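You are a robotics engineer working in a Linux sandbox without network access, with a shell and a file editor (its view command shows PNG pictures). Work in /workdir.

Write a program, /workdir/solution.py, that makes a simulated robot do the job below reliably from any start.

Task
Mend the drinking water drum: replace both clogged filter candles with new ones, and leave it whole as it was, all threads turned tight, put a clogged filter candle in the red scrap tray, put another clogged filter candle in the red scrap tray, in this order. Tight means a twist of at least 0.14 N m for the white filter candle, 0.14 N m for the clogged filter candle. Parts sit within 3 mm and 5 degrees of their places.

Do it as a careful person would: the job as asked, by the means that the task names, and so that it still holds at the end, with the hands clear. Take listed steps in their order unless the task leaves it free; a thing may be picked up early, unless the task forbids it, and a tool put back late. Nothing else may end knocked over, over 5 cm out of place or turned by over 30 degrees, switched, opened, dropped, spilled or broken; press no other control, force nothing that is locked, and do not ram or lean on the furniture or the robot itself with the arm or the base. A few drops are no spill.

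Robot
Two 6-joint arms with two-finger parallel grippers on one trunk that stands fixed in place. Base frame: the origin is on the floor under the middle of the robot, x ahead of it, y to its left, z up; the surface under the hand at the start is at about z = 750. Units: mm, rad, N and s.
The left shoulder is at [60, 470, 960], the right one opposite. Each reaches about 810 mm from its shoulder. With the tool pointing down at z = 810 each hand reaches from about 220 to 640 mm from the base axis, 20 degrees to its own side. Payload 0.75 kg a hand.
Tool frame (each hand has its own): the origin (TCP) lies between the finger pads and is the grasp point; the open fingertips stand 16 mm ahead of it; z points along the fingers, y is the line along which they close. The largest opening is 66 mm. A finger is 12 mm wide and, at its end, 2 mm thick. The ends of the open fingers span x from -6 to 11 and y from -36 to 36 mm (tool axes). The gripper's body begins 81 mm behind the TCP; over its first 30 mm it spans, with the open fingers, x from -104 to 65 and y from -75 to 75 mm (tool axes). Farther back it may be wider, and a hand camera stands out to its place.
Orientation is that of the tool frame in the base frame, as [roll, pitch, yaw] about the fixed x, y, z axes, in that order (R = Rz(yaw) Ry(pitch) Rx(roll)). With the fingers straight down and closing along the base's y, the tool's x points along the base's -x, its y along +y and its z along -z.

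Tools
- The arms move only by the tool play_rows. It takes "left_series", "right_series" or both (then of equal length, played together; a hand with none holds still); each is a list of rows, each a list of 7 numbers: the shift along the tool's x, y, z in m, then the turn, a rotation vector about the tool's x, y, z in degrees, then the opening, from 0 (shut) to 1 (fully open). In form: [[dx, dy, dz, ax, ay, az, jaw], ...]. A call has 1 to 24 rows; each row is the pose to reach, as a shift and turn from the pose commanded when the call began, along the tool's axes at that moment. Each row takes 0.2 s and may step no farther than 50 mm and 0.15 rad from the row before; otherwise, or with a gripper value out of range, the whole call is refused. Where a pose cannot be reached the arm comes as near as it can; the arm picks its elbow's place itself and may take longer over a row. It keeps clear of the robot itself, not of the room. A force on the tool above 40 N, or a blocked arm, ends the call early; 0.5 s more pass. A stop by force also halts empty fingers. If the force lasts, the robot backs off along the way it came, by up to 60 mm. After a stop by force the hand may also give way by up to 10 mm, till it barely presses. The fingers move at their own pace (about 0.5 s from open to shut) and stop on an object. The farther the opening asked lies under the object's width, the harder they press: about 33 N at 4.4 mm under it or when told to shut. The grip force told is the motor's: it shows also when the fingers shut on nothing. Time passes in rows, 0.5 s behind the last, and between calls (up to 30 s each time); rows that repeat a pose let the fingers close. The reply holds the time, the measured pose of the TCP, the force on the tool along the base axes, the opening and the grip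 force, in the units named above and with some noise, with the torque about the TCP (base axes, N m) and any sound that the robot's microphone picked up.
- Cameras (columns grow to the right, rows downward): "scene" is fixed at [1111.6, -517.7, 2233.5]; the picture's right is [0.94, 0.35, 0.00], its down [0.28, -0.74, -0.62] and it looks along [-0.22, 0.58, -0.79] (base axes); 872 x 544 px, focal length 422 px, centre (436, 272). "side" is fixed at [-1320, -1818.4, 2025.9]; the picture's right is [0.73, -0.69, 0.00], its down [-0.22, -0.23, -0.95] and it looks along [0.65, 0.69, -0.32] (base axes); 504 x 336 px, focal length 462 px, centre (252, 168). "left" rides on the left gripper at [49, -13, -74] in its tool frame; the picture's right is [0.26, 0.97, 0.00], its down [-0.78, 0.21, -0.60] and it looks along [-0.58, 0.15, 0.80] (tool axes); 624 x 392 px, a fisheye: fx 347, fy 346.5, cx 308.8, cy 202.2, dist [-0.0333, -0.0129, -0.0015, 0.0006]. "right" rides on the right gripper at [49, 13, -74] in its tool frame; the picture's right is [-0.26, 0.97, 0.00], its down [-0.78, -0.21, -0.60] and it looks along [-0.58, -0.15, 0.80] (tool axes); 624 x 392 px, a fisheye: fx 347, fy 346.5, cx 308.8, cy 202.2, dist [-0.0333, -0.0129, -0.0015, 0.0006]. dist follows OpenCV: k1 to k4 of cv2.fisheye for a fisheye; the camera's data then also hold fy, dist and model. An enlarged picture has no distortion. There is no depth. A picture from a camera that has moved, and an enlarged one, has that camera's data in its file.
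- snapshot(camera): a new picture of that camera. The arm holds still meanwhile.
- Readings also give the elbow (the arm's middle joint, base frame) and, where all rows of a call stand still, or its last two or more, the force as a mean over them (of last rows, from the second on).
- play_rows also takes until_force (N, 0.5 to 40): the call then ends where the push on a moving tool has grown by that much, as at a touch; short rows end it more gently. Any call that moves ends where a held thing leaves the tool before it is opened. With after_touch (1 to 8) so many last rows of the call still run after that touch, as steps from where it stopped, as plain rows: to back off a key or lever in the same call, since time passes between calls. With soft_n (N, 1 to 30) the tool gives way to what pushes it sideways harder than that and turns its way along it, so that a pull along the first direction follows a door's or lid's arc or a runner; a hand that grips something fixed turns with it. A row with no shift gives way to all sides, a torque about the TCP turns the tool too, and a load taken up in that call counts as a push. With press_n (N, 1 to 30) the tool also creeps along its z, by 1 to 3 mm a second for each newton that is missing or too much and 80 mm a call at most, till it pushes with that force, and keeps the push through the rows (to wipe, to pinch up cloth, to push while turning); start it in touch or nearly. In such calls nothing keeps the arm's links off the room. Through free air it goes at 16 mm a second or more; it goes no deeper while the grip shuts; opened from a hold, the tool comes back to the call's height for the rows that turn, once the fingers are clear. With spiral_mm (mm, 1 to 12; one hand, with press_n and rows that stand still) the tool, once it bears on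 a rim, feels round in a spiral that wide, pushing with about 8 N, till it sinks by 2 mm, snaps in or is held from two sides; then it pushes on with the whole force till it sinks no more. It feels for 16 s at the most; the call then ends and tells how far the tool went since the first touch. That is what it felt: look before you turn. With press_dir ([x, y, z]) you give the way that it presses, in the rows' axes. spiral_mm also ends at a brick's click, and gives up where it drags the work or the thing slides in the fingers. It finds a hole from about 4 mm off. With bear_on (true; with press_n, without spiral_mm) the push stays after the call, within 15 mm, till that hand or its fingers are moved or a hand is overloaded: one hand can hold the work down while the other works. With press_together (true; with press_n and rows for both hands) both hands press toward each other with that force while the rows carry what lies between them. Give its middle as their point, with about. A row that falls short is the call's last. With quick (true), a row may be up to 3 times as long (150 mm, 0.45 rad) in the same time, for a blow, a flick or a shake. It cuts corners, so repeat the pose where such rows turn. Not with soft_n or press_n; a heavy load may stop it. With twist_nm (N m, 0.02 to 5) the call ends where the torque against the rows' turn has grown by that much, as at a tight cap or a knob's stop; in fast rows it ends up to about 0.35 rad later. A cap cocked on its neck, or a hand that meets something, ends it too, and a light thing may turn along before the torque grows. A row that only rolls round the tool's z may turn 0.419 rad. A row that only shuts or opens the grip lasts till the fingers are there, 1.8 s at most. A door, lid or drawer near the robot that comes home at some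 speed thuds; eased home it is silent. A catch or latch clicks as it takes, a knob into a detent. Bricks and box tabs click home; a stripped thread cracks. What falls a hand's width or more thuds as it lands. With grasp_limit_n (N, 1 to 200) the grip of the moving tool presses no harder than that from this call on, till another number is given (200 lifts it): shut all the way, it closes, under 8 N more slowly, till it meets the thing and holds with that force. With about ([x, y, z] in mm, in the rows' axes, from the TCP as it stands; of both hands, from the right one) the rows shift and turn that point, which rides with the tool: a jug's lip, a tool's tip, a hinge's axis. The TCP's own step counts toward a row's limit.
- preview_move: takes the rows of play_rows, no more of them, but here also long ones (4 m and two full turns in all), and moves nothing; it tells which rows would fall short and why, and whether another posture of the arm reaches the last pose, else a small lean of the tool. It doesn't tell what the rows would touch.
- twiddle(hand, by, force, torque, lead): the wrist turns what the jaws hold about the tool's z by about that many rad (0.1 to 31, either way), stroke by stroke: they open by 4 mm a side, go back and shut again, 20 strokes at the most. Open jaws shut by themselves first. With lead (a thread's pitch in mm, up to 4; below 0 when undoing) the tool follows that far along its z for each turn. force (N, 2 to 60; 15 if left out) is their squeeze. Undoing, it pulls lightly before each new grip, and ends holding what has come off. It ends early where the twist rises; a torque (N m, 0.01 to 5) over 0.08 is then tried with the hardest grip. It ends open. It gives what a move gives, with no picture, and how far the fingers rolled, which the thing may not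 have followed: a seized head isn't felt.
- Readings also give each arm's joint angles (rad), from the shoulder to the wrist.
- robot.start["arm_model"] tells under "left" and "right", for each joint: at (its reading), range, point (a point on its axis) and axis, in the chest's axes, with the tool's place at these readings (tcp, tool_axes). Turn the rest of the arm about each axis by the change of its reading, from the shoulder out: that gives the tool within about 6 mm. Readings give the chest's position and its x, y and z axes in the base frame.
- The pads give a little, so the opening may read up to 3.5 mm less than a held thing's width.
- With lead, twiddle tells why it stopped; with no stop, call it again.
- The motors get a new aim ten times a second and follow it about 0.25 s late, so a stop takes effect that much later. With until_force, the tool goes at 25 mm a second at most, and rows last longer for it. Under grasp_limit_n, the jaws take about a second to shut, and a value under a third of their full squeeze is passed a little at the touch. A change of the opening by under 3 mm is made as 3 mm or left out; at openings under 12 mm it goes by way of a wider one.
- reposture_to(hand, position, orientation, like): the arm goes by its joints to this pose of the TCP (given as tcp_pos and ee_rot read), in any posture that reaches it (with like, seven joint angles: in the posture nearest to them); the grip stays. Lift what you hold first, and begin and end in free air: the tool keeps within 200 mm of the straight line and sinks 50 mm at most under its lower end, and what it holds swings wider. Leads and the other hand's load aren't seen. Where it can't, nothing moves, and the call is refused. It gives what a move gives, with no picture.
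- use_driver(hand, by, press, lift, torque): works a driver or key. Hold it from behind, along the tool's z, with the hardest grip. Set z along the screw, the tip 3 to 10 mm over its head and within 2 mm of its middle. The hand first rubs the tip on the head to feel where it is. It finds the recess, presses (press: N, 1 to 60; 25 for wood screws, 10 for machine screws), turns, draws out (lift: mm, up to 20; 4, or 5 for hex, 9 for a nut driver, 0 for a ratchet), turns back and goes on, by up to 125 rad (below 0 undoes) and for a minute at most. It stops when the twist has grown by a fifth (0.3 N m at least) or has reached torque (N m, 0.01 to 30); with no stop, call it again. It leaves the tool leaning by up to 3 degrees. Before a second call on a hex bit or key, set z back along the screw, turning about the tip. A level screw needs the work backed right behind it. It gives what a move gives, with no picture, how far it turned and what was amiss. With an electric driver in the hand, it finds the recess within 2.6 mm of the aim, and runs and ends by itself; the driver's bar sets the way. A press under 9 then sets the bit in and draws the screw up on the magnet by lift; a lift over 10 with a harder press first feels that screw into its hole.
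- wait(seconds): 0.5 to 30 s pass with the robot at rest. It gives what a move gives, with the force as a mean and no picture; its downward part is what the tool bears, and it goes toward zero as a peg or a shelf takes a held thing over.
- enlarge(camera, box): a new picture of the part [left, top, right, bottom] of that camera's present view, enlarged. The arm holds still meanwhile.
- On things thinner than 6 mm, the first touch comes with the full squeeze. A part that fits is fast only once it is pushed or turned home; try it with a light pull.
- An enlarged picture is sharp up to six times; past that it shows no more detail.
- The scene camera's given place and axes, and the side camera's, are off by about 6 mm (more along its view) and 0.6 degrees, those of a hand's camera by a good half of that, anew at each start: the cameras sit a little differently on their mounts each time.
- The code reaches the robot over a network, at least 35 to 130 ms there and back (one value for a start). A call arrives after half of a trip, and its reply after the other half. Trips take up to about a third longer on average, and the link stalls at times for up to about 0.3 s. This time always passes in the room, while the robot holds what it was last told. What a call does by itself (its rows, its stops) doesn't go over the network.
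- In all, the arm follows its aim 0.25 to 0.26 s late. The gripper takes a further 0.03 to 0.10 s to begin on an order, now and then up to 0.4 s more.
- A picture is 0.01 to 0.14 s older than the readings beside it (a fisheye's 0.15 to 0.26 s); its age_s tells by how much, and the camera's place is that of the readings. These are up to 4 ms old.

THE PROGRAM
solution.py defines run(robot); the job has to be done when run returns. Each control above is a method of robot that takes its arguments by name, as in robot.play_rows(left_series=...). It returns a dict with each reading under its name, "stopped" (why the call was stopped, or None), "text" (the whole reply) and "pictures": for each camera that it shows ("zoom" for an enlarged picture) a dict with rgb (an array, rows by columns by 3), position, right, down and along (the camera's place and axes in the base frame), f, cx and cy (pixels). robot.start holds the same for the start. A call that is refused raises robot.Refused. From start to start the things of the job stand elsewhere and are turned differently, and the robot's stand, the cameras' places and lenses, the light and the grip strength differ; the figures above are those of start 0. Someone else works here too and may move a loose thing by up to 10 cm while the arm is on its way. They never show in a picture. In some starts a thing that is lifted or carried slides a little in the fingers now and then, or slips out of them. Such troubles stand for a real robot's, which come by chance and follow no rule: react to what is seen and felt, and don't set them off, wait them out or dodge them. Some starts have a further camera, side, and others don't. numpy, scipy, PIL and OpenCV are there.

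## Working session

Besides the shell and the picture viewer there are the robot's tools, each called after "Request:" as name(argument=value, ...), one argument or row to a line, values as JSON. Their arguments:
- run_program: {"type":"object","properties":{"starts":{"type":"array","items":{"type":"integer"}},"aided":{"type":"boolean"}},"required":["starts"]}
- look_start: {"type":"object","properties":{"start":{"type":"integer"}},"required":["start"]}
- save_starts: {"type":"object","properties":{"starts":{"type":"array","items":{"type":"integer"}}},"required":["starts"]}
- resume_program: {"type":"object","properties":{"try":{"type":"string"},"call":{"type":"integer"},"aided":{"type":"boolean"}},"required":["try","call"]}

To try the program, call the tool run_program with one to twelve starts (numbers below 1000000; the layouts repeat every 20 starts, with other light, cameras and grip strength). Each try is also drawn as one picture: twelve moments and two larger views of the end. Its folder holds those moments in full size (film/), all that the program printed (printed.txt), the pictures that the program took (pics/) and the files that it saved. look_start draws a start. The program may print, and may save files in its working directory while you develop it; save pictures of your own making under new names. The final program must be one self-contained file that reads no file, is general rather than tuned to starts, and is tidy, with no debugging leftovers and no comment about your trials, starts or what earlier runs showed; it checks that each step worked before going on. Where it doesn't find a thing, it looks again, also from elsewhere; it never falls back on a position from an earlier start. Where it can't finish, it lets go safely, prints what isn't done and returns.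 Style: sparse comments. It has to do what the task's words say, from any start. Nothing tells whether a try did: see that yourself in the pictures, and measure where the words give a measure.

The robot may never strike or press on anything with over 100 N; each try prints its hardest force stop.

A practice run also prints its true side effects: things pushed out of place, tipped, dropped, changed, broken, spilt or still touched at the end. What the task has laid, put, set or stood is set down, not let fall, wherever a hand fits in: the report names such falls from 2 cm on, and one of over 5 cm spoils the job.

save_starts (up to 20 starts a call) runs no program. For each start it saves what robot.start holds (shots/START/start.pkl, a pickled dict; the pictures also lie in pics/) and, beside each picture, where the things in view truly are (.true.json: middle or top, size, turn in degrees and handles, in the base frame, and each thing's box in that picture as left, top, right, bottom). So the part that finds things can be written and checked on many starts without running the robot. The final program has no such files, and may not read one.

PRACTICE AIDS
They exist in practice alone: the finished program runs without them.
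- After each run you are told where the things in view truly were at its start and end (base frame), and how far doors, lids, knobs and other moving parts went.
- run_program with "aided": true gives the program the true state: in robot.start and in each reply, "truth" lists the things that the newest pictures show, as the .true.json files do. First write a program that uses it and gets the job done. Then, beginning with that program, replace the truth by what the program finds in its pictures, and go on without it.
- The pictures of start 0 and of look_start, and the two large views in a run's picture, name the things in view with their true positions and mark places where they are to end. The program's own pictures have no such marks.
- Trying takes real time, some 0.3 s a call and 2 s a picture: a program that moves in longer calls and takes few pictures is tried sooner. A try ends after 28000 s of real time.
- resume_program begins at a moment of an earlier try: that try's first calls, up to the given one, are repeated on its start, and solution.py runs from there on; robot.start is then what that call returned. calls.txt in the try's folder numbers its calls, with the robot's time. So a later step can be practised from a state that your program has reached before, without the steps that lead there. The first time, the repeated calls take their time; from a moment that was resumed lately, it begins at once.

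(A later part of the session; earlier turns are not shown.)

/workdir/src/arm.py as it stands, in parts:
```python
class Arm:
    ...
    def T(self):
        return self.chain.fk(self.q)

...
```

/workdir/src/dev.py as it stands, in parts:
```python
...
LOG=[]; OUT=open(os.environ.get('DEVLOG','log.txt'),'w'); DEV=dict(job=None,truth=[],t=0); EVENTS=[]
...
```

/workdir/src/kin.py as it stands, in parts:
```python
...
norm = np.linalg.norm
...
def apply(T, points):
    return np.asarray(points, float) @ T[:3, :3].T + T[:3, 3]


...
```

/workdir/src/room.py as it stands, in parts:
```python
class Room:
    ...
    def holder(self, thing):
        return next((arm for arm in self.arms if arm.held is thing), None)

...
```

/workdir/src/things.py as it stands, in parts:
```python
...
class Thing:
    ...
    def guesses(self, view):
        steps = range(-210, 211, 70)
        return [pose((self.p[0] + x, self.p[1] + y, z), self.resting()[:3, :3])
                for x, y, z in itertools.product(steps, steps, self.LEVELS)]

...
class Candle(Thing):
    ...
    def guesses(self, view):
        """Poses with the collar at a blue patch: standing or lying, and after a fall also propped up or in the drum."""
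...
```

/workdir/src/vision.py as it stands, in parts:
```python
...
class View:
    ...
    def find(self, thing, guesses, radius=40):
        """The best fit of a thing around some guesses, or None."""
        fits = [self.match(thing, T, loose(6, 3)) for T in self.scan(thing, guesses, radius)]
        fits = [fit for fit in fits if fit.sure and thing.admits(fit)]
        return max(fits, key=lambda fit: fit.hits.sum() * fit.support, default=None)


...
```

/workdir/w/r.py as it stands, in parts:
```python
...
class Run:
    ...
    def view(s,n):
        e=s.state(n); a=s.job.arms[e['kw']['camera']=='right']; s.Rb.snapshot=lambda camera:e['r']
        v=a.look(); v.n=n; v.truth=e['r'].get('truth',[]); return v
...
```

```bash
cd /workdir; cat src/survey.py src/main.py src/dev.py
```

```text
def calibrate(arms, fits):
    """Finds the arms' errors and the places of standing things that agree best with the pictures.

    Returns how badly each fit agrees with them.
    """
    things = list(dict.fromkeys(fit.thing for fit in fits))
    views = list(dict.fromkeys(fit.view for fit in fits))
    standing, weights = loose(100, 0.1, 0.7, 20), []
    for fit in fits:
        lever = np.eye(6)
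        lever[:3, 3:] = np.cross(np.eye(3), apply(fit.T, fit.thing.MIDDLE) - fit.view.eye).T
        noise = lever @ loose(1.2, 0.2)
        values, vectors = np.linalg.eigh(fit.information @ np.linalg.inv(np.eye(6) + noise @ noise.T @ fit.information))
        weights.append(np.sqrt(np.maximum(values, 0))[:, None] * vectors.T)
    seen = [inv(fit.view.T) @ fit.T @ pose(fit.thing.MIDDLE) for fit in fits]

    def unpack(x):
        places = {t: nudged(t.resting(), standing @ d) for t, d in zip(things, x[30:].reshape(-1, 6))}
        return dict(zip(arms, x[:30].reshape(2, 15) * Arm.ERROR)), places

    def misfits(x):
        errors, places = unpack(x)
        back = {view: view.T @ inv(view.arm.camera(view.joints, errors[view.arm])) for view in views}
        return np.array([w @ gap(f.view.T @ T, back[f.view] @ places[f.thing] @ pose(f.thing.MIDDLE))
                         for f, T, w in zip(fits, seen, weights)])

    x = np.r_[np.ravel([arm.error / Arm.ERROR for arm in arms]), np.zeros(6 * len(things))]
    for tolerance in (1e4, 300, 100, 30, 15):
        r = misfits(x)
        J = np.array([(misfits(x + 1e-3 * e) - r).ravel() * 1e3 for e in np.eye(len(x))])
        trust = np.repeat(1 / (1 + np.sum(r ** 2, axis=1) / tolerance), 6)
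        x = x - np.linalg.solve(J * trust @ J.T + np.eye(len(x)), J * trust @ r.ravel() + x)
    r = np.sum(misfits(x) ** 2, axis=1)
    errors, places = unpack(x)
    for arm in arms:
        arm.correct(errors[arm])
    for thing in things:
        thing.T = places[thing]
    return r


class Bench(Room):
    """The things of the job, and the ways to find them and keep them in sight."""

    HELD = loose(3, 2.5)

    def __init__(self, robot):
        super().__init__(robot)
        self.new, self.clogged = ([Candle(new), Candle(new)] for new in (True, False))
        self.lid = Lid(pose((self.left.chain.shoulder[0] + 400, 250, BOARD + 150)))
        self.tray = Tray(pose((self.right.chain.shoulder[0] + 400, -250, BOARD)))
        self.drum = Drum(np.eye(4), self.clogged)
        self.things = [self.lid, self.tray, self.drum, *self.new]
        self.board, self.calibrated = np.eye(4), False

    def track(self, view, thing, spread=None):
        """Brings a thing's pose up to date with a view; tells whether it was seen."""
        arm = self.holder(thing)
        if spread is None:
            spread = self.HELD if arm else thing.SPREAD
        fit = view.track(thing, thing.T if arm else thing.resting(), spread)
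        # A fit that only bears out the known place needs less support.
        support, shift = (0.32, 2) if arm else (0.37, 6)
        fit.sure |= fit.support > support and norm(apply(fit.T, thing.MIDDLE) - thing.middle) < shift
        if arm and not fit.sure:
            slides = itertools.product(range(-16, 17, 8), range(-24, 25, 8), rad(range(-48, 49, 8)))
            fit = view.find(thing, [arm.T @ pose((x, 0, z), rot(a * Y)) @ arm.hold for x, z, a in slides], 0) or fit
        if fit.sure:
            thing.T = fit.T
            if arm:
                arm.hold = inv(arm.T) @ fit.T
        return fit.sure

    def see(self, arm, *things, spread=None):
        view = arm.look()
        for thing in things:
            if not self.track(view, thing, spread):
                thing.lost = not self.holder(thing)
                raise Trouble(f'the {thing.name} was not seen at its place')

    def look_at(self, arm, thing, distance, aside=(0, 0, 0), swing=0.0):
        point, options = thing.middle + aside, []
        for lean, turn, roll in itertools.product((0.15, 0.4, 0.65, 0.9), (0, -0.5, 0.5), (0, -1, 1)):
            T = arm.aim(point, distance, downward(arm.azimuth(point) + swing + turn, lean, roll))
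            if arm.solve(T) is not None:
                options.append((lean + 0.3 * abs(turn) + 0.2 * abs(roll) + 4 * arm.hidden(thing, T), [T]))
        self.go(arm, self.choose(arm, options, least=30)[0])
        return arm.look()

    def seek(self, thing, view=None, distance=330):
        """Searches a view for a thing, then looks for it from more and more places, with either empty hand."""
        spots = [((0, 0, 0), 0), ((0, 0, 0), 0.9)] + [(200 * heading(a), 0) for a in rad([90, -90, 0, 180])]
        arms = sorted((arm for arm in self.arms if not arm.held), key=lambda arm: norm(thing.p - arm.chain.shoulder))
        fit = view and view.find(thing, thing.guesses(view))
        for arm, (aside, swing) in itertools.product(arms, spots):
            if fit:
                break
            with contextlib.suppress(OutOfReach):
                view = self.look_at(arm, thing, distance + 70 * any(aside), aside, swing)
                fit = view.find(thing, thing.guesses(view))
        if not fit:
            raise Trouble(f'the {thing.name} cannot be found')
        thing.T, thing.lost = fit.T, False
        if self.calibrated:
            self.track(fit.view, thing)
        return fit

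    def viewpoints(self, arm, point, count=6):
        """Postures that look at a point and differ as much as they can."""
        postures = []
        for _ in range(4000):
            distance, lean, azimuth, roll = self.dice.uniform((230, 0, -np.pi, -np.pi), (330, 0.8, np.pi, np.pi))
            T = arm.aim(point, distance, downward(azimuth, lean, roll))
            q = arm.solve(T, 0.15)
            if q is not None and q[4] > 0.4 and abs(q[3]) < 1.6 and arm.chain.stretch(T) > 15:
                postures += [q] * int(self.gaps(arm, [q]).min() > 60)
            if len(postures) >= 80:
                break
        chosen = postures[:1]
        while len(chosen) < min(count, len(postures)):
            chosen.append(max(postures, key=lambda q: min(norm((q - c) * [2, 2, 2, 1, 1.5, 0.6]) for c in chosen)))
        return sorted(chosen, key=lambda q: q[5])

    def lay_out(self):
        """Places the board by its candle holder, with the leaflet that stands on it."""
        self.new.sort(key=lambda candle: candle.p[1])
        a, b = (candle.middle for candle in self.new)
        self.board = pose((*(a + b)[:2] / 2, BOARD), rot((bearing(b - a) - np.pi / 2) * Z))
        self.furniture = [Block(self.board, (-35, -80, 0), (35, 80, 16)),
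                          Block(self.board @ pose((314, 0, 0), rot(rad(30) * Y)), (0, 74, -200), (200, 494, 305))]
        self.drum.T = pose((*self.lid.p[:2], BOARD), self.board[:3, :3] @ rot(np.pi / 2 * Z))

    def survey(self):
        """Finds the things, and learns the arms' errors from views of them."""
        for thing in self.things:
            thing.lost = True
        fits = [self.seek(self.lid, distance=400), self.seek(self.tray, distance=400)]
        for candle in self.new:
            candle.T = Candle.at(self.tray.middle - 100 * X, 0, 0)
            fits.append(self.seek(candle, fits[-1].view, 400))
        for candle in self.new:
            candle.T = Candle.at((*candle.middle[:2], BOARD + 71), 0, 0)
        self.lay_out()
        views = list(dict.fromkeys(fit.view for fit in fits))
        for arm, near, far, point in ((self.right, self.tray, self.lid, self.tray.middle - 40 * X),
                                      (self.left, self.lid, self.tray, self.lid.middle)):
            self.park(self.other(arm))
            shots = []
            for q in self.viewpoints(arm, point):
                self.go(arm, q)
                shots.append((arm.look(), near))
            with contextlib.suppress(OutOfReach):
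                shots.append((self.look_at(arm, far, 400), far))
            views += [view for view, _ in shots]
            for view, thing in shots:
                fit = view.find(thing, [shifted(thing.resting(), h * Z) for h in (-15, 0, 15)], 80)
                fits += [fit] if fit else []
        for _ in range(2):
            calibrate(self.arms, fits)
            for view in views:
                view.T = view.arm.camera(view.joints, view.arm.error)
            fits = [view.match(t, t.T, loose(3, 0.7)) for view in views for t in (self.lid, self.tray, *self.new)]
            fits = [fit for fit in fits if fit.sure]
        agreeing = [fit for fit, misfit in zip(fits, calibrate(self.arms, fits)) if misfit < 30]
        for arm in self.arms:
            if len({fit.view for fit in agreeing if fit.view.arm is arm}) < 6:
                raise Trouble(f'the views of the {arm.side} hand do not agree')
        self.lay_out()
        self.calibrated = True


def run(robot):
    job = Job(robot)
    steps = [('find the things', job.survey),
             ('take the lid off', job.open_drum),
             ('find the sockets', job.find_sockets)]
    for k, which in enumerate(('far', 'near')):
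        steps += [(f'unscrew the {which} clogged candle', job.take_out, k),
                  ('lay it aside', job.lay_aside, job.clogged[k]),
                  (f'screw a new candle tight into the {which} socket', job.fit, k)]
    steps += [('put the lid back', job.close_drum),
              ('put a clogged candle in the tray', job.scrap, job.clogged[1]),
              ('put the other one in the tray', job.scrap, job.clogged[0]),
              ('take the hands clear', job.clear)]
    for k, (_, *step) in enumerate(steps):
        if not job.attempt(*step):
            job.let_go()
            print('Not done:', '; '.join(name for name, *_ in steps[k:]))
            return
    print('Done.')


import pickle, time, os, sys, traceback, copy
np.set_printoptions(precision=2,suppress=True,linewidth=200)
LOG=[]; OUT=open(os.environ.get('DEVLOG','log.txt'),'w'); DEV=dict(job=None,truth=[],t=0); EVENTS=[]
def say(*a):
    print(*a,file=OUT,flush=True)
def tag(t):
    j=DEV['job']
    return t.name.split()[0]+str((j.new if t.new else j.clogged).index(t)) if isinstance(t,Candle) else t.name.split()[-1]
def state():
    j=DEV['job']
    if not j: return {}
    return dict(arms={a.side:dict(q=a.q.copy(),raw=a.raw.copy(),slack=a.slack.copy(),command=a.command.copy(),error=a.error.copy(),hold=a.hold,held=a.held and tag(a.held),width=a.width,jaw=a.jaw,lag=a.lag.copy()) for a in j.arms},
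        things={tag(t):(t.T.copy(),t.lost) for t in j.things},sockets=[c and (tag(c),c.undone) for c in j.drum.candles])
class Spy:
    def __init__(s,r): s.r=r; s.start=r.start; s.Refused=r.Refused; s.n=0
    def __getattr__(s,name):
        def call(**kw):
            who=[f.name for f in traceback.extract_stack()[-12:-1] if f.name not in('play','follow','sweep','<genexpr>','wrapped','attempt','run','plain_run','<module>','_attempt')]
            try: r=getattr(s.r,name)(**kw)
            except s.Refused as e:
                say('REFUSED',name,e); raise
            s.n+=1; DEV['t']=r.get('t',DEV['t'])
            LOG.append(dict(n=s.n,name=name,kw=kw,r=r,who=who,**state()))
            side=kw.get('hand') or ('left' if 'left_series' in kw else 'right' if 'right_series' in kw else None)
            if side and side+'_tcp_pos' in r:
                extra=[l for l in r['text'].split('\n') if not l.startswith(('t:','left_','right_','chest','left joints','right joints'))]
                say(f"#{s.n} t{DEV['t']} {'.'.join(who[-2:])} {side[0]}",len(kw.get(side+'_series',[])),r[side+'_tcp_pos'],'q',np.array(r[side+'_joint angles'])[[0,1,3,4,5,6]],'F',r[side+'_force'],'tw',round(float(np.dot(r[side+'_ft_torque'],Rotation.from_euler('xyz',r[side+'_ee_rot']).as_matrix()[:,2])),2),'w',r[side+'_gripper_width'],*extra)
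            else:
                DEV['truth']=r.get('truth',[])
                say(f"#{s.n} SNAP",kw.get('camera','')[:1],'.'.join(who[-3:-1]),*[f"{o['name'][:4] if o['name']!='filter drum' else 'DRUM'}{[int(v) for v in o['centre']]}y{int(o['yaw'])}t{o['tilt']}".replace(' ','') for o in DEV['truth'] if 'centre' in o and 'board' not in o['name']])
            return r
        return call
def versus(t,T):
    name,z={Lid:('drum lid',21.2),Drum:('filter drum',79),Tray:('red scrap tray',27)}.get(type(t)) or ('white filter candle' if t.new else 'clogged filter candle',63.5)
    c=apply(T,z*Z); o=[np.array(o['centre']) for o in DEV['truth'] if o['name']==name]
    tilt=np.degrees(np.arccos(min(1,abs(T[2,2]))))
    return f"{c.round(1)} tilt {tilt:.1f}"+(f" yaw {np.degrees(bearing(T[:3,0])):.1f}" if type(t) in(Drum,Tray) else '')+(f" err {(c-min(o,key=lambda p:norm(p-c))).round(1)}" if o else '')
def wrap(cls,name,after):
    f=getattr(cls,name)
    def wrapped(*a,**k):
        r=f(*a,**k); after(r,*a,**k); return r
    setattr(cls,name,wrapped)
def _tracked(fit,view,t,T,spread):
    EVENTS.append(dict(n=len(LOG),kind='track',tag=tag(t),prior=T,spread=spread,T=fit.T,support=fit.support,cam=view.T))
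    say('     track',tag(t),f'{fit.support:.2f}/{len(fit.hits)}',versus(t,fit.T),'moved',(apply(fit.T,t.MIDDLE)-apply(T,t.MIDDLE)).round(1),'' if fit.sure else 'UNSURE')
def _found(fit,view,t,*a):
    EVENTS.append(dict(n=len(LOG),kind='find',tag=tag(t),T=fit and fit.T,support=fit and fit.support,cam=view.T))
    say('     find',tag(t),fit and f'{fit.support:.2f}/{len(fit.hits)} '+versus(t,fit.T))
wrap(View,'track',_tracked); wrap(View,'find',_found)
wrap(Job,'__init__',lambda r,s,robot:DEV.update(job=s))
wrap(Job,'gauge',lambda r,*a:say('     gauge',np.round(r,1)))
wrap(Job,'turn',lambda r,s,c,*a,**k:say('     turn',r,'undone',round(s.drum.candles[c].undone,2)))
wrap(Job,'snug',lambda r,s,c:say('     snug',r,'undone',round(s.drum.candles[c].undone,2)))
wrap(Job,'lid_lean',lambda r,*a:say('     lean',np.degrees(r[:2]).round(1)))
wrap(Job,'choose',lambda r,s,a,*b,**k:say('     plan',r[0].round(2),r[1][-1][:3,3].round(),r[1][-1][:3,2].round(2)))
wrap(Job,'survey',lambda r,s:[say('   ERR',np.degrees(a.error[:6]),a.error[6:9],np.degrees(a.error[9:12]),a.error[12:]) for a in s.arms]+[say('   AT',tag(t),t.middle.round(1)) for t in s.things])
_cal=calibrate
def calibrate(arms,fits):
    r=_cal(arms,fits); say('     calibrate',len(fits),'median',np.median(r).round(1),'bad',int((r>30).sum())); return r
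_att=Job.attempt
def _attempt(s,step,*a):
    def logged(*a):
        say(f"== {step.__name__} {[tag(v) if isinstance(v,Thing) else v for v in a]} try {s.failures} t{DEV['t']}")
        try: step(*a)
        except Trouble as e:
            say('!! TROUBLE',e,[f.name for f in traceback.extract_tb(e.__traceback__)][1:]); DEV['troubles']=DEV.get('troubles',0)+1
            if DEV['troubles']>DEV.get('most',9): raise RuntimeError('too many troubles')
            raise
    return _att(s,logged,*a)
Job.attempt=_attempt
plain_run=run
def run(robot):
    t0=time.time()
    try: plain_run(Spy(robot))
    except Exception:
        say(traceback.format_exc()); print(traceback.format_exc()[-300:])
    finally:
        say('END t',DEV['t'],'real',round(time.time()-t0),'cpu',round(time.process_time()))
        if 'DEVLOG' not in os.environ: pickle.dump((robot.start,LOG,EVENTS),open('log.pkl','wb'))
```

```bash
cd /workdir; sed -n 1,290p src/job.py
```

```text
class Hands(Bench):
    """Taking, passing and laying down. The left hand takes a candle by its top, the right one by its side."""

    AJAR = 0.87
    TOP = pose(23 * Z)

    @staticmethod
    def grip(depth, slant, aside=0):
        return pose((0, aside, depth), rot(rad(slant) * Y))

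    @staticmethod
    def approach(grasp, far=75, near=45):
        return [backed(grasp, far), backed(grasp, near), grasp]

    def close_on(self, arm, thing, q, poses):
        """Closes in on a thing with a look from each of two poses, and shuts the fingers at the third."""
        far, near, grasp = (inv(thing.T) @ T for T in poses[:3])
        if arm.jaw < 1:
            arm.grip(1.0)
        self.go(arm, q)
        self.see(arm, thing)
        if norm(gap(poses[2], thing.T @ grasp) * [1, 1, 1, 120, 120, 120]) > 32:
            raise Trouble(f'the {thing.name} has moved')
        if norm(gap(arm.T, thing.T @ far)[:3]) > 12:
            arm.move(thing.T @ far)
        for _ in range(3):
            if norm(gap(arm.T, thing.T @ near)[:3]) < 4.5:
                break
            arm.move(thing.T @ near, step=15, within=3)
            self.see(arm, thing)
        arm.move(thing.T @ grasp, step=10, within=1.5)
        arm.grip(0.0)
        if abs(arm.width - thing.GRIP) > 5:
            raise Trouble(f'the {arm.side} hand has no proper grip')

    def hold(self, arm, thing):
        if isinstance(thing, Candle):
            toward = thing.T[:3, :2].T @ (arm.T[:3, 0] + arm.T[:3, 2])
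            thing.T = thing.T @ pose(R=rot(bearing(toward) * Z))
        arm.held, arm.hold = thing, inv(arm.T) @ thing.T

    def release(self, arm, jaws=(AJAR,), distance=70):
        """Opens the fingers, by stages if need be, and draws them back."""
        arm.press(0)
        self.placed()
        arm.held = None
        for jaw in jaws:
            arm.grip(max(jaw, arm.jaw))
        ways = (backed(arm.T, d) for d in np.linspace(distance, 42, 3))
        clear = [T for T in ways if arm.chain.stretch(T) > 3 and arm.line(T, 25)]
        if clear:
            arm.move(clear[0], step=10)

    def lower(self, arm, place, within=2.5):
        arm.move(shifted(place @ inv(arm.hold), 14 * Z), step=15, within=within)
        arm.move(shifted(place @ inv(arm.hold), -4 * Z), step=4, touch=True)

    def pick_up(self, arm, candle, cramped=False):
        """Takes a candle by its side; where it is cramped, also by its top or off its middle."""
        slants, options = ((0, 72), (0.3, 84), (0.4, 66), (0.8, 60)), []
        grips = [(cost, self.grip(72 if candle.new else 68, slant)) for cost, slant in slants]
        if cramped:
            ways = itertools.product((45, 68), (60, 75, 90, 105), (-8, 0, 8))
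            grips = [(1, backed(self.grip(*way), 3)) for way in ways]
            grips += [(slant / 80, self.grip(23, -slant)) for slant in (0, 11, 22, 33) if arm is self.left]
        lift = (155 if norm((candle.middle - self.drum.p)[:2]) < self.drum.BORE else 60) * Z
        for spin, (cost, grip) in itertools.product(rad(np.arange(0, 360, 8)), grips):
            grasp = candle.T @ pose(R=rot(spin * Z)) @ grip
            if abs(grasp[2, 1]) < 0.55 and grasp[2, 2] < 0.1:
                options.append((cost + 3 * abs(grasp[2, 1]), self.approach(grasp) + [shifted(grasp, lift)]))
        self.close_on(arm, candle, *self.choose(arm, options, [candle], -9 if cramped else -3))
        self.hold(arm, candle)
        arm.move(shifted(arm.T, lift), step=10, within=15)

    def passable(self, arm):
        """Looks whether a hand holds its candle so that the other one can take it."""
        self.track(arm.look(), arm.held)
        upright, depth = inv(arm.hold)[2, 2:]
        return upright > 0.75 if arm is self.left else upright < 0.68 and depth > 56

    def hand_over(self, giver, taker):
        candle, best = giver.held, (np.inf, None, None)
        if taker is self.left:
            grips = [(abs(lean) / 3, self.grip(23, lean)) for lean in (0, -5, 5, -10, 10)]
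        else:
            grips = [((slant + depth - 128) / 4, self.grip(depth, slant))
                     for slant, depth in itertools.product((60, 68, 84, 100), (68, 76))]
        places = itertools.product((110, 150, 200), (15, 55), (170, 210, 250, 290), (30, 45), (-60, -85))
        for z, x, y, lean, azimuth in places:
            T = Candle.at(apply(self.board, (x, y, z)), rad(azimuth), rad(lean))
            offered, cost = T @ inv(giver.hold), z / 80 + self.whim()
            if cost < best[0]:
                extra, q = self.rate(giver, [offered, backed(offered, 70)], [taker])
                cost += extra
            if cost < best[0]:
                cost += self.rate(taker, self.approach(T @ grips[0][1]), [giver])[0]
                best = min(best, (cost, q, offered), key=lambda b: b[0])
        if best[1] is None:
            raise OutOfReach('the hands cannot meet')
        self.park(taker)
        self.go(giver, best[1])
        giver.press(0)
        if not self.passable(giver):
            raise Trouble(f'the {candle.name} has slid in the fingers')
        options = [(cost, self.approach(candle.T @ grip)) for cost, grip in grips]
        self.close_on(taker, candle, *self.choose(taker, options, [candle], least=-11))
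        self.placed()
        self.hold(taker, candle)
        giver.held = None
        self.release(giver)
        self.park(giver)

    def fetch(self, arm, candle):
        """Gets a loose candle into a hand, wherever it is."""
        for cramped, picker in itertools.product((False, True), (self.right, self.left)):
            if not self.holder(candle):
                with contextlib.suppress(OutOfReach):
                    self.pick_up(picker, candle, cramped)
        holder = self.holder(candle)
        if not holder:
            raise OutOfReach(f'neither hand can take the {candle.name}')
        if self.left in (arm, holder) and not self.passable(holder):
            self.lay(holder, self.lane())
            self.pick_up(self.right, candle)
        if arm.held is not candle:
            self.hand_over(self.other(arm), arm)

    def lane(self):
        """Places for a lying candle between tray and drum, with their costs; the first leaves room for a second."""
        taken = any(isinstance(t, Candle) and not t.new and not self.holder(t) for t in self.things)
        places = []
        for x, y, turn in itertools.product(range(-5, 151, 15), range(150, 321, 15), (0, -0.35, -0.7, 0.35)):
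            p = apply(self.board, (x, y, 25))
            cost = norm((x - 80, y - 190)) / 50 if taken else norm((x - 70, y - 300)) / 25 + max(245 - y, 0) / 6
            cost += max(80 - self.tray.distance(apply(inv(self.tray.T), [p]))[0], 0) / 8
            if self.left.held is None or norm((p - self.right.chain.shoulder)[:2]) < 670:
                places.append((cost + abs(turn), Candle.at(p, self.right.azimuth(p) + turn, np.pi / 2)))
        return places

    def lay(self, arm, places, tray=None):
        """Lays the held candle at the best of some (cost, pose), on the board or in a tray."""
        candle, options = arm.held, []
        self.track(arm.look(), candle)
        for (cost, place), spin in itertools.product(places, (0, -0.25, 0.25)):
            if np.min(self.distances(apply(place, candle.BALLS[:, :3])) - candle.BALLS[:, 3]) > 8:
                T = place @ pose(R=rot(spin * Z)) @ inv(arm.hold)
                options.append((cost + 2 * abs(spin), [shifted(T, 85 * Z), T, backed(T, 70)]))
        q, poses = self.choose(arm, options)
        place = poses[1] @ arm.hold
        self.go(arm, q)
        self.track(arm.look(), candle)
        if tray and arm.hidden(tray, arm.T) < 0.7:
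            place = inv(tray.resting()) @ place
            self.see(arm, tray)
            place = tray.resting() @ place
        self.lower(arm, place)
        self.release(arm, (0.78, 0.78, self.AJAR if tray else 1.0))
        candle.T = place
        self.see(arm, candle)


class Job(Hands):
    ROLL, TIGHT = 2.95, 0.39
    TURNED = loose(5, 0.5, 1.5, 6)

    def __init__(self, robot):
        super().__init__(robot)
        self.closed, self.home = None, None

    def carry_lid(self, places):
        """Takes the lid by its knob, brings it over the best of some (cost, pose), and returns that pose."""
        arm, lid, options = self.left, self.lid, []

        def high(T, grip):
            return shifted(T, (BOARD + self.drum.HEIGHT + 32 - T[2, 3]) * Z) @ grip

        if arm.held:
            self.placed()
            grips = [(0, inv(arm.hold))]
        else:
            lid.T, grips = lid.resting(), []
            knob = apply(lid.T, 37 * Z)
            for lean, swing in itertools.product((16, 24, 32, 40), (0, -0.25, 0.25)):
                grasp = backed(pose(knob, downward(arm.azimuth(knob) + swing, rad(lean))), 9)
                grips.append((abs(lean - 24) / 20 + abs(swing), inv(lid.T) @ grasp))
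        for (cost, place), (extra, grip) in itertools.product(places, grips):
            taking = [] if arm.held else self.approach(lid.T @ grip, 75, 35)
            options.append((cost + extra, taking + [high(lid.T, grip), high(place, grip), place @ grip]))
        q, poses = self.choose(arm, options, [lid])
        place = poses[-1] @ (arm.hold if arm.held else inv(poses[2]) @ lid.T)
        if not arm.held:
            self.close_on(arm, lid, q, poses)
            self.hold(arm, lid)
        arm.move(high(lid.T, inv(arm.hold)), step=15, within=6)
        self.see(arm, lid)
        arm.move(high(place, inv(arm.hold)))
        self.see(arm, lid)
        return place

    def open_drum(self):
        arm, lid = self.left, self.lid
        if lid.lost:
            self.seek(lid)
        if arm.held or lid.p[2] > BOARD + 75:
            if self.home is None and not arm.held:
                self.drum.T = pose((*lid.middle[:2], BOARD), self.drum.T[:3, :3])
            places = []
            for x, y in itertools.product(range(30, 391, 20), range(230, 671, 20)):
                place = pose(apply(self.board, (x, y, 0)), lid.resting()[:3, :3])
                column = np.vstack([apply(place, lid.BALLS[:, :3] + z * Z) for z in (0, 40, 150)])
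                away = norm(place[:3, 3] - self.drum.p)
                if 248 < away < 300 and self.distances(column, [lid]).min() > 28:
                    places.append((away / 30 + 3 * (y < 450), place))
            place = self.carry_lid(places)
            self.lower(arm, place)
            self.release(arm)
            lid.T = place
            self.see(arm, lid)

    def find_sockets(self):
        """Sees how the drum is turned; socket 0 becomes the farther one."""
        drum = self.drum
        self.seek(drum, distance=260)
        if drum.T[:3, 0] @ (drum.p - self.left.chain.shoulder) > 0:
            drum.T = drum.T @ pose(R=rot(np.pi * Z))
        self.home = drum.resting()
        self.closed = inv(self.home) @ pose((*self.home[:2, 3], self.lid.LEVELS[1]), self.lid.resting()[:3, :3])

    def find_drum(self):
        """Seeks the drum anew; where someone has moved it, that is its place from now on."""
        if self.left.held:
            self.fetch(self.right, self.left.held)
        before = self.drum.resting()
        self.seek(self.drum, distance=260)
        shift = gap(before, self.drum.resting())[:3]
        if norm(shift) > 30:
            self.home = shifted(self.home, shift)

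    def astray(self, goal, shift, turn):
        off = gap(self.drum.resting(), goal)
        return norm(off[:3]) > shift or abs(off[5]) > turn

    def slide(self, goal):
        """Slides the drum over the board by one of its candles, which may ease that one's thread."""
        arm, drum, options = self.left, self.drum, []
        if arm.held:
            self.fetch(self.right, arm.held)
        drum.T = drum.resting()
        for (candle, seat), lean in itertools.product(drum.parts(), rad([0, 12, 24])):
            p = apply(drum.T @ seat, self.TOP[:3, 3])
            grasp = pose(p, downward(arm.azimuth(p), lean))
            if arm.chain.stretch(goal @ inv(drum.T) @ grasp) > 6:
                options.append((3 * lean + 20 * (candle.undone > 1) + 5 * candle.new, self.approach(grasp)))
        self.close_on(arm, drum, *self.choose(arm, options))
        candle = min(drum.parts(), key=lambda part: norm(gap(drum.T @ part[1], arm.T)[:2]))[0]
        candle.undone = max(candle.undone, 0.5 * candle.new)
        arm.move(goal @ inv(drum.resting()) @ arm.T, step=4, within=2.5)
        drum.T = goal
        self.release(arm)
        self.see(arm, drum, spread=self.TURNED)

    def bring_near(self, k):
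        """Keeps the drum as near to its place as the reach for a socket allows."""
        arm, drum = self.left, self.drum
        if drum.lost:
            self.find_drum()
        above = shifted(drum.seat(k) @ self.TOP, 45 * Z)
        lack = 18 - arm.chain.stretch(self.home @ above)
        goal = shifted(self.home, -1.05 * lack * (lack > 4) * heading(arm.azimuth(apply(self.home, above[:3, 3]))))
        if arm.chain.stretch(drum.resting() @ above) < 9 or self.astray(goal, 25, 0.28):
            self.slide(goal)

    def way_in(self, k, grip, heights, rolls):
        """Plans the way down to a socket by two heights, leaning about the candle's tip where the arm is short."""
        arm, drum, options = self.left, self.drum, []
        drum.T = drum.resting()
        tip = apply(drum.T @ drum.seat(k), Candle.LENGTH * Z)

        def tool(height, roll, lean=0.0):
            axes = downward(arm.azimuth(tip), lean, -roll - arm.offset[5])
            return backed(pose(tip + height * Z, axes), Candle.LENGTH) @ grip

        for roll in rolls:
            cost = sum(4 * arm.hidden(drum, tool(height, roll)) for height in heights)
            options += [(cost + 2 * lean, [tool(heights[0], roll, lean), tool(heights[1], roll), tool(0, roll)])
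                        for lean in rad([0, 6, 12, 18, 24])]
        return self.choose(arm, options)
```

```bash
cd /workdir; sed -n 291,560p src/job.py; cat w/r.py
```

```text
    def grip_socket(self, k, way):
        """Grips a socket's candle with room for the wrist to roll one way; tells whether the grip is a new one."""
        arm, height = self.left, 80
        if arm.jaw == 0:
            if way * arm.raw[5] < self.ROLL - 0.4:
                return False
            self.release(arm, distance=46)
            arm.roll(-way * self.ROLL)
            height = 44
        self.bring_near(k)
        self.close_on(arm, self.drum, *self.way_in(k, self.TOP, (height, 44), [-way * self.ROLL]))
        return True

    def turn(self, k, angle, force=6, **options):
        """Unscrews a socket's candle by an angle, leaning on it; tells whether no twist stopped it."""
        arm, candle = self.left, self.drum.candles[k]
        way, goal = np.sign(angle), candle.undone + angle
        while way * (goal - candle.undone) > 0.08:
            self.grip_socket(k, way)
            arm.press(force)
            before = arm.raw[5]
            ran = arm.roll(np.clip(arm.command[5] + goal - candle.undone, -self.ROLL, self.ROLL), touch=True, **options)
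            candle.undone += arm.raw[5] - before
            if not ran or abs(arm.raw[5] - arm.command[5]) > 0.06:
                return False
        return True

    def loosen(self, k):
        """Breaks a thread's hold while leaning on it, so that the drum does not turn along."""
        arm, drum = self.left, self.drum
        self.grip_socket(k, 1)
        for force in (14, 22, 28):
            before, roll, undone = drum.T, arm.command[5], drum.candles[k].undone
            self.turn(k, 0.22, force, step=0.06)
            self.see(arm, drum, spread=self.TURNED)
            if abs(gap(before, drum.T)[5]) < 0.1:
                return self.turn(k, 1.3, force, step=0.15)
            arm.roll(roll, step=0.06, touch=True)
            drum.T, drum.candles[k].undone = before, undone
        raise Trouble('the drum turns along with the candle')

    def detach(self, k):
        candle = self.drum.candles[k]
        candle.T, candle.lost = self.drum.T @ self.drum.seat(k), False
        self.drum.candles[k] = None
        self.things.append(candle)

    def attach(self, k, candle):
        self.left.held, self.drum.candles[k] = None, candle
        self.things.remove(candle)

    def gauge(self, k, candle):
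        """How far a candle's tip is beside and above its seat."""
        tip = apply(inv(self.drum.T @ self.drum.seat(k)) @ candle.T, candle.LENGTH * Z)
        return norm(tip[:2]), candle.LENGTH - tip[2]

    def take_out(self, k):
        arm, drum, candle = self.left, self.drum, self.drum.candles[k]
        if not candle:
            return
        if candle.undone > candle.THREAD - 0.5:
            # A thread that has only just caught lets go only after it has been turned in a little.
            candle.undone = candle.THREAD
            self.grip_socket(k, 0.5)
        elif candle.undone < 1 or candle.new:
            self.loosen(k)
        if not self.turn(k, candle.THREAD - 1.2 - candle.undone):
            raise Trouble(f'the {candle.name} does not turn')
        self.turn(k, 3.8, step=0.15, twist_nm=0.32)
        self.detach(k)
        self.hold(arm, candle)
        low = arm.T
        arm.move(shifted(low, 20 * Z), step=5, touch=True)
        if not self.track(arm.look(), drum) or norm(gap(drum.T, drum.resting()) * [0, 0, 1, 120, 120, 0]) > 5:
            arm.move(shifted(low, -2 * Z), step=5, touch=True)
            self.attach(k, candle)
            raise Trouble(f'the {candle.name} is not free of its thread')
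        arm.move(self.way_in(k, inv(arm.hold), (155, 22), [arm.raw[5]])[1][0], step=15)

    def fetch(self, arm, candle):
        """Also gets a candle that has fallen back into a socket."""
        drum = self.drum
        if candle.lost:
            self.seek(candle)
            for k in (0, 1):
                if not drum.candles[k] and self.gauge(k, candle)[0] < 8 and candle.T[2, 2] < -0.995:
                    self.attach(k, candle)
                    candle.undone = candle.THREAD
        if candle in drum.candles:
            self.take_out(drum.candles.index(candle))
        super().fetch(arm, candle)

    def lay_aside(self, candle):
        self.fetch(self.right, candle)
        self.lay(self.right, self.lane())

    def put_in(self, k):
        """Stands a new candle in a socket."""
        arm, drum, candle = self.left, self.drum, self.new[k]
        self.bring_near(k)
        self.fetch(arm, candle)
        if not self.track(arm.look(), candle) or arm.hold[2, 2] < 0.96:
            self.fetch(self.right, candle)
            self.fetch(arm, candle)
            self.see(arm, candle)
        q, poses = self.way_in(k, inv(arm.hold), (155, 22), np.linspace(-1, 2.6, 10))
        above, hover = (inv(drum.T) @ T @ arm.hold for T in poses[:2])
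        self.go(arm, q)
        self.see(arm, drum, candle)
        arm.move(drum.T @ above @ inv(arm.hold), within=8)
        for _ in range(6):
            for within in (2.5, 1.0, 1.0, 1.0):
                arm.move(drum.T @ hover @ inv(arm.hold), 12, within, point=apply(arm.hold, candle.LENGTH * Z))
                self.see(arm, drum, candle)
                if self.gauge(k, candle)[0] < 1.4:
                    break
            arm.move(shifted(drum.T @ hover @ inv(arm.hold), -19 * Z), step=4, touch=True)
            self.see(arm, drum, candle)
            beside, rise = self.gauge(k, candle)
            if beside < 3 and rise < 8.4:
                self.attach(k, candle)
                candle.undone = candle.THREAD
                if norm(apply(arm.hold, candle.LENGTH * Z)[:2]) > 4:
                    self.release(arm)
                return
        arm.move(poses[0], step=15)
        raise Trouble('the new candle does not find its socket')

    def snug(self, k):
        """Turns a candle on in small steps; tells whether the twist has come up to tight."""
        arm, drum, candle = self.left, self.drum, self.drum.candles[k]
        twists, pressing = [0], False
        while candle.undone > -4:
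            if self.grip_socket(k, -1) or not pressing:
                arm.press(14)
                first = drum.T
            step = 0.04 if twists[-1] < 0.2 else 0.012 * (twists[-1] < self.TIGHT)
            pressing = arm.roll(arm.command[5] - step, touch=True)
            candle.undone -= max(step, 0.01)
            twists.append(-arm.twist)
            if min(twists[-2:]) > self.TIGHT:
                return True
            if len(twists) % 16 == 0:
                self.see(arm, drum, spread=self.TURNED)
                if gap(first, drum.T)[5] < -0.12:
                    if np.median(twists[-5:]) < self.TIGHT - 0.08:
                        raise Trouble('the drum turns along with the candle')
                    return True
        return False

    def fit(self, k):
        """Puts a new candle in and screws it tight; one that does not go home comes out again."""
        arm, drum, candle = self.left, self.drum, self.new[k]
        if candle not in drum.candles:
            self.put_in(k)
        if candle.undone > 1:
            self.turn(k, 0.6 - candle.undone, twist_nm=0.2)
        tight = self.snug(k)
        arm.roll(arm.raw[5])
        self.release(arm)
        self.see(arm, drum, spread=self.TURNED)
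        self.detach(k)
        seen = arm.look().track(candle, candle.T, candle.SPREAD)
        candle.T = seen.T
        home = self.gauge(k, candle)[1] < 3.5 if seen.sure else candle.undone < 3
        self.attach(k, candle)
        if not (tight and home):
            self.take_out(k)
            raise Trouble('the new candle does not come tight on its seat')
        candle.undone = 0.0

    def lid_lean(self):
        """Looks which way the lid leans: toward its low side."""
        self.see(self.left, self.lid, spread=self.HELD)
        return self.lid.T[:3, 2] * (1, 1, 0)

    def close_drum(self):
        arm, lid, drum = self.left, self.lid, self.drum
        self.open_drum()
        self.find_drum()
        if self.astray(self.home, 30, 0.35):
            self.slide(self.home)
        for k, candle in enumerate(self.new):
            if candle.undone:
                self.fit(k)
        place = self.carry_lid([(0, drum.resting() @ self.closed)])
        for _ in range(6):
            self.lower(arm, place, within=0.8)
            lean = self.lid_lean()
            if norm(lean) < rad(1.2):
                break
            place = shifted(place, 1.8 * unit(lean))
        if norm(lean) < rad(3) and lid.p[2] < lid.LEVELS[1] + 6:
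            self.release(arm)
        if arm.held or norm(self.lid_lean()) > rad(1.3) or lid.p[2] > lid.LEVELS[1] + 3:
            raise Trouble('the lid does not sit in the drum')
        self.park(arm)

    def in_tray(self, candle):
        inside = abs(apply(inv(self.tray.resting()), candle.middle)) < [*(self.tray.HALF - 15), 48]
        return inside.all() and not self.holder(candle)

    def scrap(self, candle):
        tray = self.tray
        if tray.lost and self.right.held:
            self.lay_aside(self.right.held)
        if not self.right.held:
            self.seek(tray, distance=260)
        if candle.lost:
            self.seek(candle)
        if not self.in_tray(candle):
            self.fetch(self.right, candle)
            spots = itertools.product((-4, 4), (-51, -43, -35, 0, 35, 43, 51), (0, np.pi), (0, -0.2, 0.2))
            self.lay(self.right, [(abs(abs(y) - 43) / 12 + abs(turn),
                                   tray.resting() @ Candle.at((x, y, tray.FLOOR + 25), end + turn, np.pi / 2))
                                  for x, y, end, turn in spots], tray)
        if not self.in_tray(candle):
            raise Trouble('the clogged candle does not lie in the tray')

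    def clear(self):
        for arm in self.arms:
            self.park(arm)

    def recover(self):
        """Frees the empty hands, and takes the full ones off whatever they touch."""
        empty, full = ([arm for arm in self.arms if bool(arm.held) == loaded] for loaded in (False, True))
        for arm in empty + full + empty:
            with contextlib.suppress(Trouble):
                other = self.other(arm)
                if arm.held and other.distance(arm.balls(arm.q)[0], other.q, False).min() < 45:
                    arm.move(backed(arm.T, 45), step=8)
                elif arm.held:
                    arm.move(shifted(arm.T, 15 * Z), step=8)
                elif arm.jaw == 0 or self.gaps(arm, [arm.q]).min() < 15:
                    self.release(arm)

    def attempt(self, step, *arguments):
        for self.failures in range(7):
            try:
                step(*arguments)
                return True
            except Trouble as trouble:
                print(f'Trouble: {trouble}.')
                self.recover()
        return False

    def let_go(self):
        for arm in self.arms:
            if arm.held is self.lid:
                self.attempt(self.open_drum)
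            elif arm.held:
                self.attempt(self.lay_aside, arm.held)
        for arm in self.arms:
            with contextlib.suppress(Trouble):
                if arm.held:
                    centres, radii = arm.balls(arm.q)
                    arm.move(shifted(arm.T, (BOARD - np.min(centres[:, 2] - radii)) * Z), step=5, touch=True)
                    self.release(arm)
        self.attempt(self.clear)
# helpers for full runs (3-tuple logs)
import pickle,sys,os,glob,json,time
os.environ['DEVLOG']='/dev/null'
from lib import grid
src=''.join(open(f'/workdir/src/{f}.py').read() for f in 'kin things vision arm room survey job'.split()); exec(src)
np.set_printoptions(precision=2,suppress=True,linewidth=200)
class Run:
    def __init__(s,name):
        s.name=name; s.start,s.LOG,s.EV=pickle.load(open(f'/workdir/runs/{name}/log.pkl','rb'))
        class Rb: start=s.start
        s.Rb=Rb; s.job=j=Job(Rb)
        s.T=dict(lid=j.lid,tray=j.tray,drum=j.drum,**{f'new{k}':j.new[k] for k in (0,1)},**{f'clogged{k}':j.clogged[k] for k in (0,1)})
    def state(s,n):
        "job as it was when call n was made"
        e=s.LOG[n-1]; j=s.job
        j.things=[s.T[k] for k in e['things']]
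        for k,(T,lost) in e['things'].items(): s.T[k].T,s.T[k].lost=T.copy(),lost
        j.drum.candles=[c and s.T[c[0]] for c in e['sockets']]
        for c in e['sockets']:
            if c: s.T[c[0]].undone=c[1]
        for a in j.arms:
            st=e['arms'][a.side]; a.raw,a.slack,a.width,a.command,a.hold,a.jaw=st['raw'],st['slack'],st['width'],st['command'],st['hold'],st['jaw']; a.correct(st['error']); a.held=st['held'] and s.T[st['held']]
        return e
    def view(s,n):
        e=s.state(n); a=s.job.arms[e['kw']['camera']=='right']; s.Rb.snapshot=lambda camera:e['r']
        v=a.look(); v.n=n; v.truth=e['r'].get('truth',[]); return v
def show(v,fits,sc=1,txt=''):
    im=v.lens['rgb'].copy(); im[v.open==0]=(im[v.open==0]*0.7+[0,0,50]).astype(np.uint8)
    im=cv2.resize(im,None,fx=sc,fy=sc,interpolation=cv2.INTER_CUBIC if sc>1 else cv2.INTER_AREA)
    for f in fits:
        P,S,t=v.outline(f.thing,f.T)
        if not len(P): continue
        cl,pl=v.edges(P,S,t,6); H=(cl*np.exp(-pl**2/2)).max(1)
        for u,h in zip(v.pixels(P),H): cv2.circle(im,tuple(np.rint(((u+.5)*sc-.5)*16).astype(int)),int(16*max(1.2,sc*.9)),(0,255,0) if h>.4 else (255,0,255),-1,cv2.LINE_AA,4)
    cv2.putText(im,f"{getattr(v,'n','')} "+' '.join(f'{f.support:.2f}' for f in fits)+txt,(5,18),0,0.55,(255,255,0),2); return im
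```

```bash
cd /workdir/w; cat > t60.py <<'EOF'
from r import *
NAMES={Lid:('drum lid',21.2),Drum:('filter drum',79),Tray:('red scrap tray',27)}
def err(v,t,T):
    name,z=NAMES.get(type(t)) or ('white filter candle' if t.new else 'clogged filter candle',63.5)
    c=apply(T,z*Z); o=[np.array(o['centre']) for o in v.truth if o['name']==name]
    return (c-min(o,key=lambda p:norm(p-c))).round(1) if o else None
for name in sys.argv[1:]:
    R=Run(name)
    for e in R.EV:
        if e['kind']!='find': continue
        L=R.LOG[e['n']-1]
        if L['name']!='snapshot' or 'seek' not in L['who']: continue
        v=R.view(e['n']); t=R.T[e['tag']]
        if R.job.holder(t): continue
        f=v.find(t,t.guesses(v))
        print(name,e['n'],e['tag'],'old',e['support'] and round(e['support'],2),e['T'] is not None and err(v,t,e['T']),'new',f and (round(f.support,2),err(v,t,f.T)),flush=True)
EOF
(python t60.py 021_start62 021_start70 > t60a.txt 2>&1 &) ; timeout 500 python t60.py 021_start64 021_start60 021_start66 > t60b.txt 2>&1; sleep 5; cat t60a.txt t60b.txt
```

```text
021_start62 6 lid old None False new None
021_start62 8 lid old None False new None
021_start62 11 lid old 0.61 [-8.7 23.2 -6.6] new (np.float64(0.64), array([-8.7, 23.2, -6.6]))
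021_start62 14 tray old 0.63 [-0.1  9.3 -4.9] new (np.float64(0.68), array([-0.1,  9.3, -4.9]))
021_start62 14 new0 old 0.62 [-2.4 11.4 -1.8] new (np.float64(0.62), array([-2.4, 11.4, -1.8]))
021_start62 14 new1 old 0.6 [-0.3 10.6  0.4] new (np.float64(0.62), array([-2.4, 11.4, -1.8]))
021_start62 75 drum old None False new None
021_start62 78 drum old 0.55 [-4.9 -4.  -1. ] new (np.float64(0.59), array([-4.9, -4. , -1. ]))
021_start62 268 drum old None False new None
021_start62 270 drum old None False new None
021_start62 273 drum old None False new None
021_start62 276 drum old 0.63 [-5.3 -3.6 -1.9] new (np.float64(0.66), array([-5.3, -3.6, -1.9]))
021_start62 324 drum old 0.62 [-4.4 -5.7 -1.8] new (np.float64(0.63), array([-4.4, -5.7, -1.8]))
021_start62 372 drum old None False new None
021_start62 375 drum old 0.51 [-6.6 -1.4 -4.5] new (np.float64(0.53), array([-6.6, -1.4, -4.5]))
021_start62 424 drum old None False new None
021_start62 426 drum old 0.71 [-4.8 -3.8 -0.7] new (np.float64(0.73), array([-4.8, -3.8, -0.7]))
021_start62 764 drum old None False new None
021_start62 766 drum old None False new None
021_start62 768 drum old 0.53 [-2.8 -6.2  1.7] new (np.float64(0.54), array([-2.8, -6.2,  1.7]))
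021_start64 5 lid old 0.8 [12.7  6.   5.9] new (np.float64(0.8), array([12.7,  6. ,  5.9]))
021_start64 8 tray old 0.88 [-15.6   3.   -3.9] new (np.float64(0.88), array([-15.6,   3. ,  -3.9]))
021_start64 8 new0 old 0.68 [-15.3  -5.    2.6] new (np.float64(0.68), array([-15.3,  -5. ,   2.6]))
021_start64 8 new1 old None False new (np.float64(0.68), array([-15.3,  -5. ,   2.6]))
021_start64 10 new1 old 0.71 [-7.7 -7.8  1.8] new (np.float64(0.71), array([-7.7, -7.8,  1.8]))
021_start64 70 drum old 0.66 [-7.5  3.1  0.6] new (np.float64(0.7), array([-7.5,  3.1,  0.6]))
021_start64 570 drum old 0.68 [-6.2  6.1  0.8] new (np.float64(0.72), array([-6.2,  6.1,  0.8]))
021_start64 616 tray old 0.85 [ 0.2  5.  -0.4] new (np.float64(0.85), array([ 0.2,  5. , -0.4]))
021_start64 639 tray old 0.83 [-1.   4.2 -0.3] new (np.float64(0.83), array([-1. ,  4.2, -0.3]))
021_start60 5 lid old 0.79 [-4.3  5.6  6.2] new (np.float64(0.79), array([-4.3,  5.6,  6.2]))
021_start60 8 tray old 0.85 [ 13.2 -31.7  -2.8] new (np.float64(0.85), array([ 13.2, -31.7,  -2.8]))
021_start60 8 new0 old 0.63 [ 15.6 -21.3   0.8] new (np.float64(0.63), array([ 15.6, -21.3,   0.8]))
021_start60 8 new1 old None False new (np.float64(0.63), array([ 15.6, -21.3,   0.8]))
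021_start60 10 new1 old 0.62 [ 12.9 -25.5   1.7] new (np.float64(0.62), array([ 12.9, -25.5,   1.7]))
021_start60 69 drum old 0.68 [-2.   1.9  1.2] new (np.float64(0.71), array([-2. ,  1.9,  1.2]))
021_start60 396 clogged1 old 0.7 [-1.3  3.1  1.7] new None
021_start60 571 drum old 0.66 [0.2 4.5 0.9] new (np.float64(0.69), array([0.2, 4.5, 0.9]))
021_start60 586 lid old 0.93 [-2.7  4.2  0. ] new (np.float64(0.93), array([-2.7,  4.2,  0. ]))
021_start60 588 drum old 0.63 [-0.1  4.4  0.7] new (np.float64(0.63), array([-0.1,  4.4,  0.7]))
021_start60 616 tray old 0.87 [ 1.1  3.4 -0.1] new (np.float64(0.87), array([ 1.1,  3.4, -0.1]))
021_start60 643 tray old 0.83 [ 0.2  3.  -1.4] new (np.float64(0.83), array([ 0.2,  3. , -1.4]))
021_start66 5 lid old 0.79 [ -8.4 -16.5   6.5] new (np.float64(0.79), array([ -8.4, -16.5,   6.5]))
021_start66 8 tray old 0.9 [ 2.2 -5.2 -5.2] new (np.float64(0.9), array([ 2.2, -5.2, -5.2]))
021_start66 8 new0 old 0.7 [ -0.6 -14.4  -1.8] new (np.float64(0.7), array([ -0.6, -14.4,  -1.8]))
021_start66 8 new1 old None False new (np.float64(0.7), array([ -0.6, -14.4,  -1.8]))
021_start66 10 new1 old None False new None
021_start66 13 new1 old None False new None
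021_start66 15 new1 old None False new None
021_start66 17 new1 old 0.63 [-24.1 -16.9   1.7] new (np.float64(0.63), array([-24.1, -16.9,   1.7]))
021_start66 73 drum old 0.7 [-3.2  3.9  0.3] new (np.float64(0.72), array([-3.2,  3.9,  0.3]))
021_start66 605 drum old 0.67 [-3.1  3.9 -0. ] new (np.float64(0.71), array([-3.1,  3.9, -0. ]))
021_start66 651 tray old 0.86 [ 0.4  4.9 -1.2] new (np.float64(0.86), array([ 0.4,  4.9, -1.2]))
021_start66 677 tray old 0.85 [-1.2  9.  -1.3] new (np.float64(0.85), array([-1.2,  9. , -1.3]))
```

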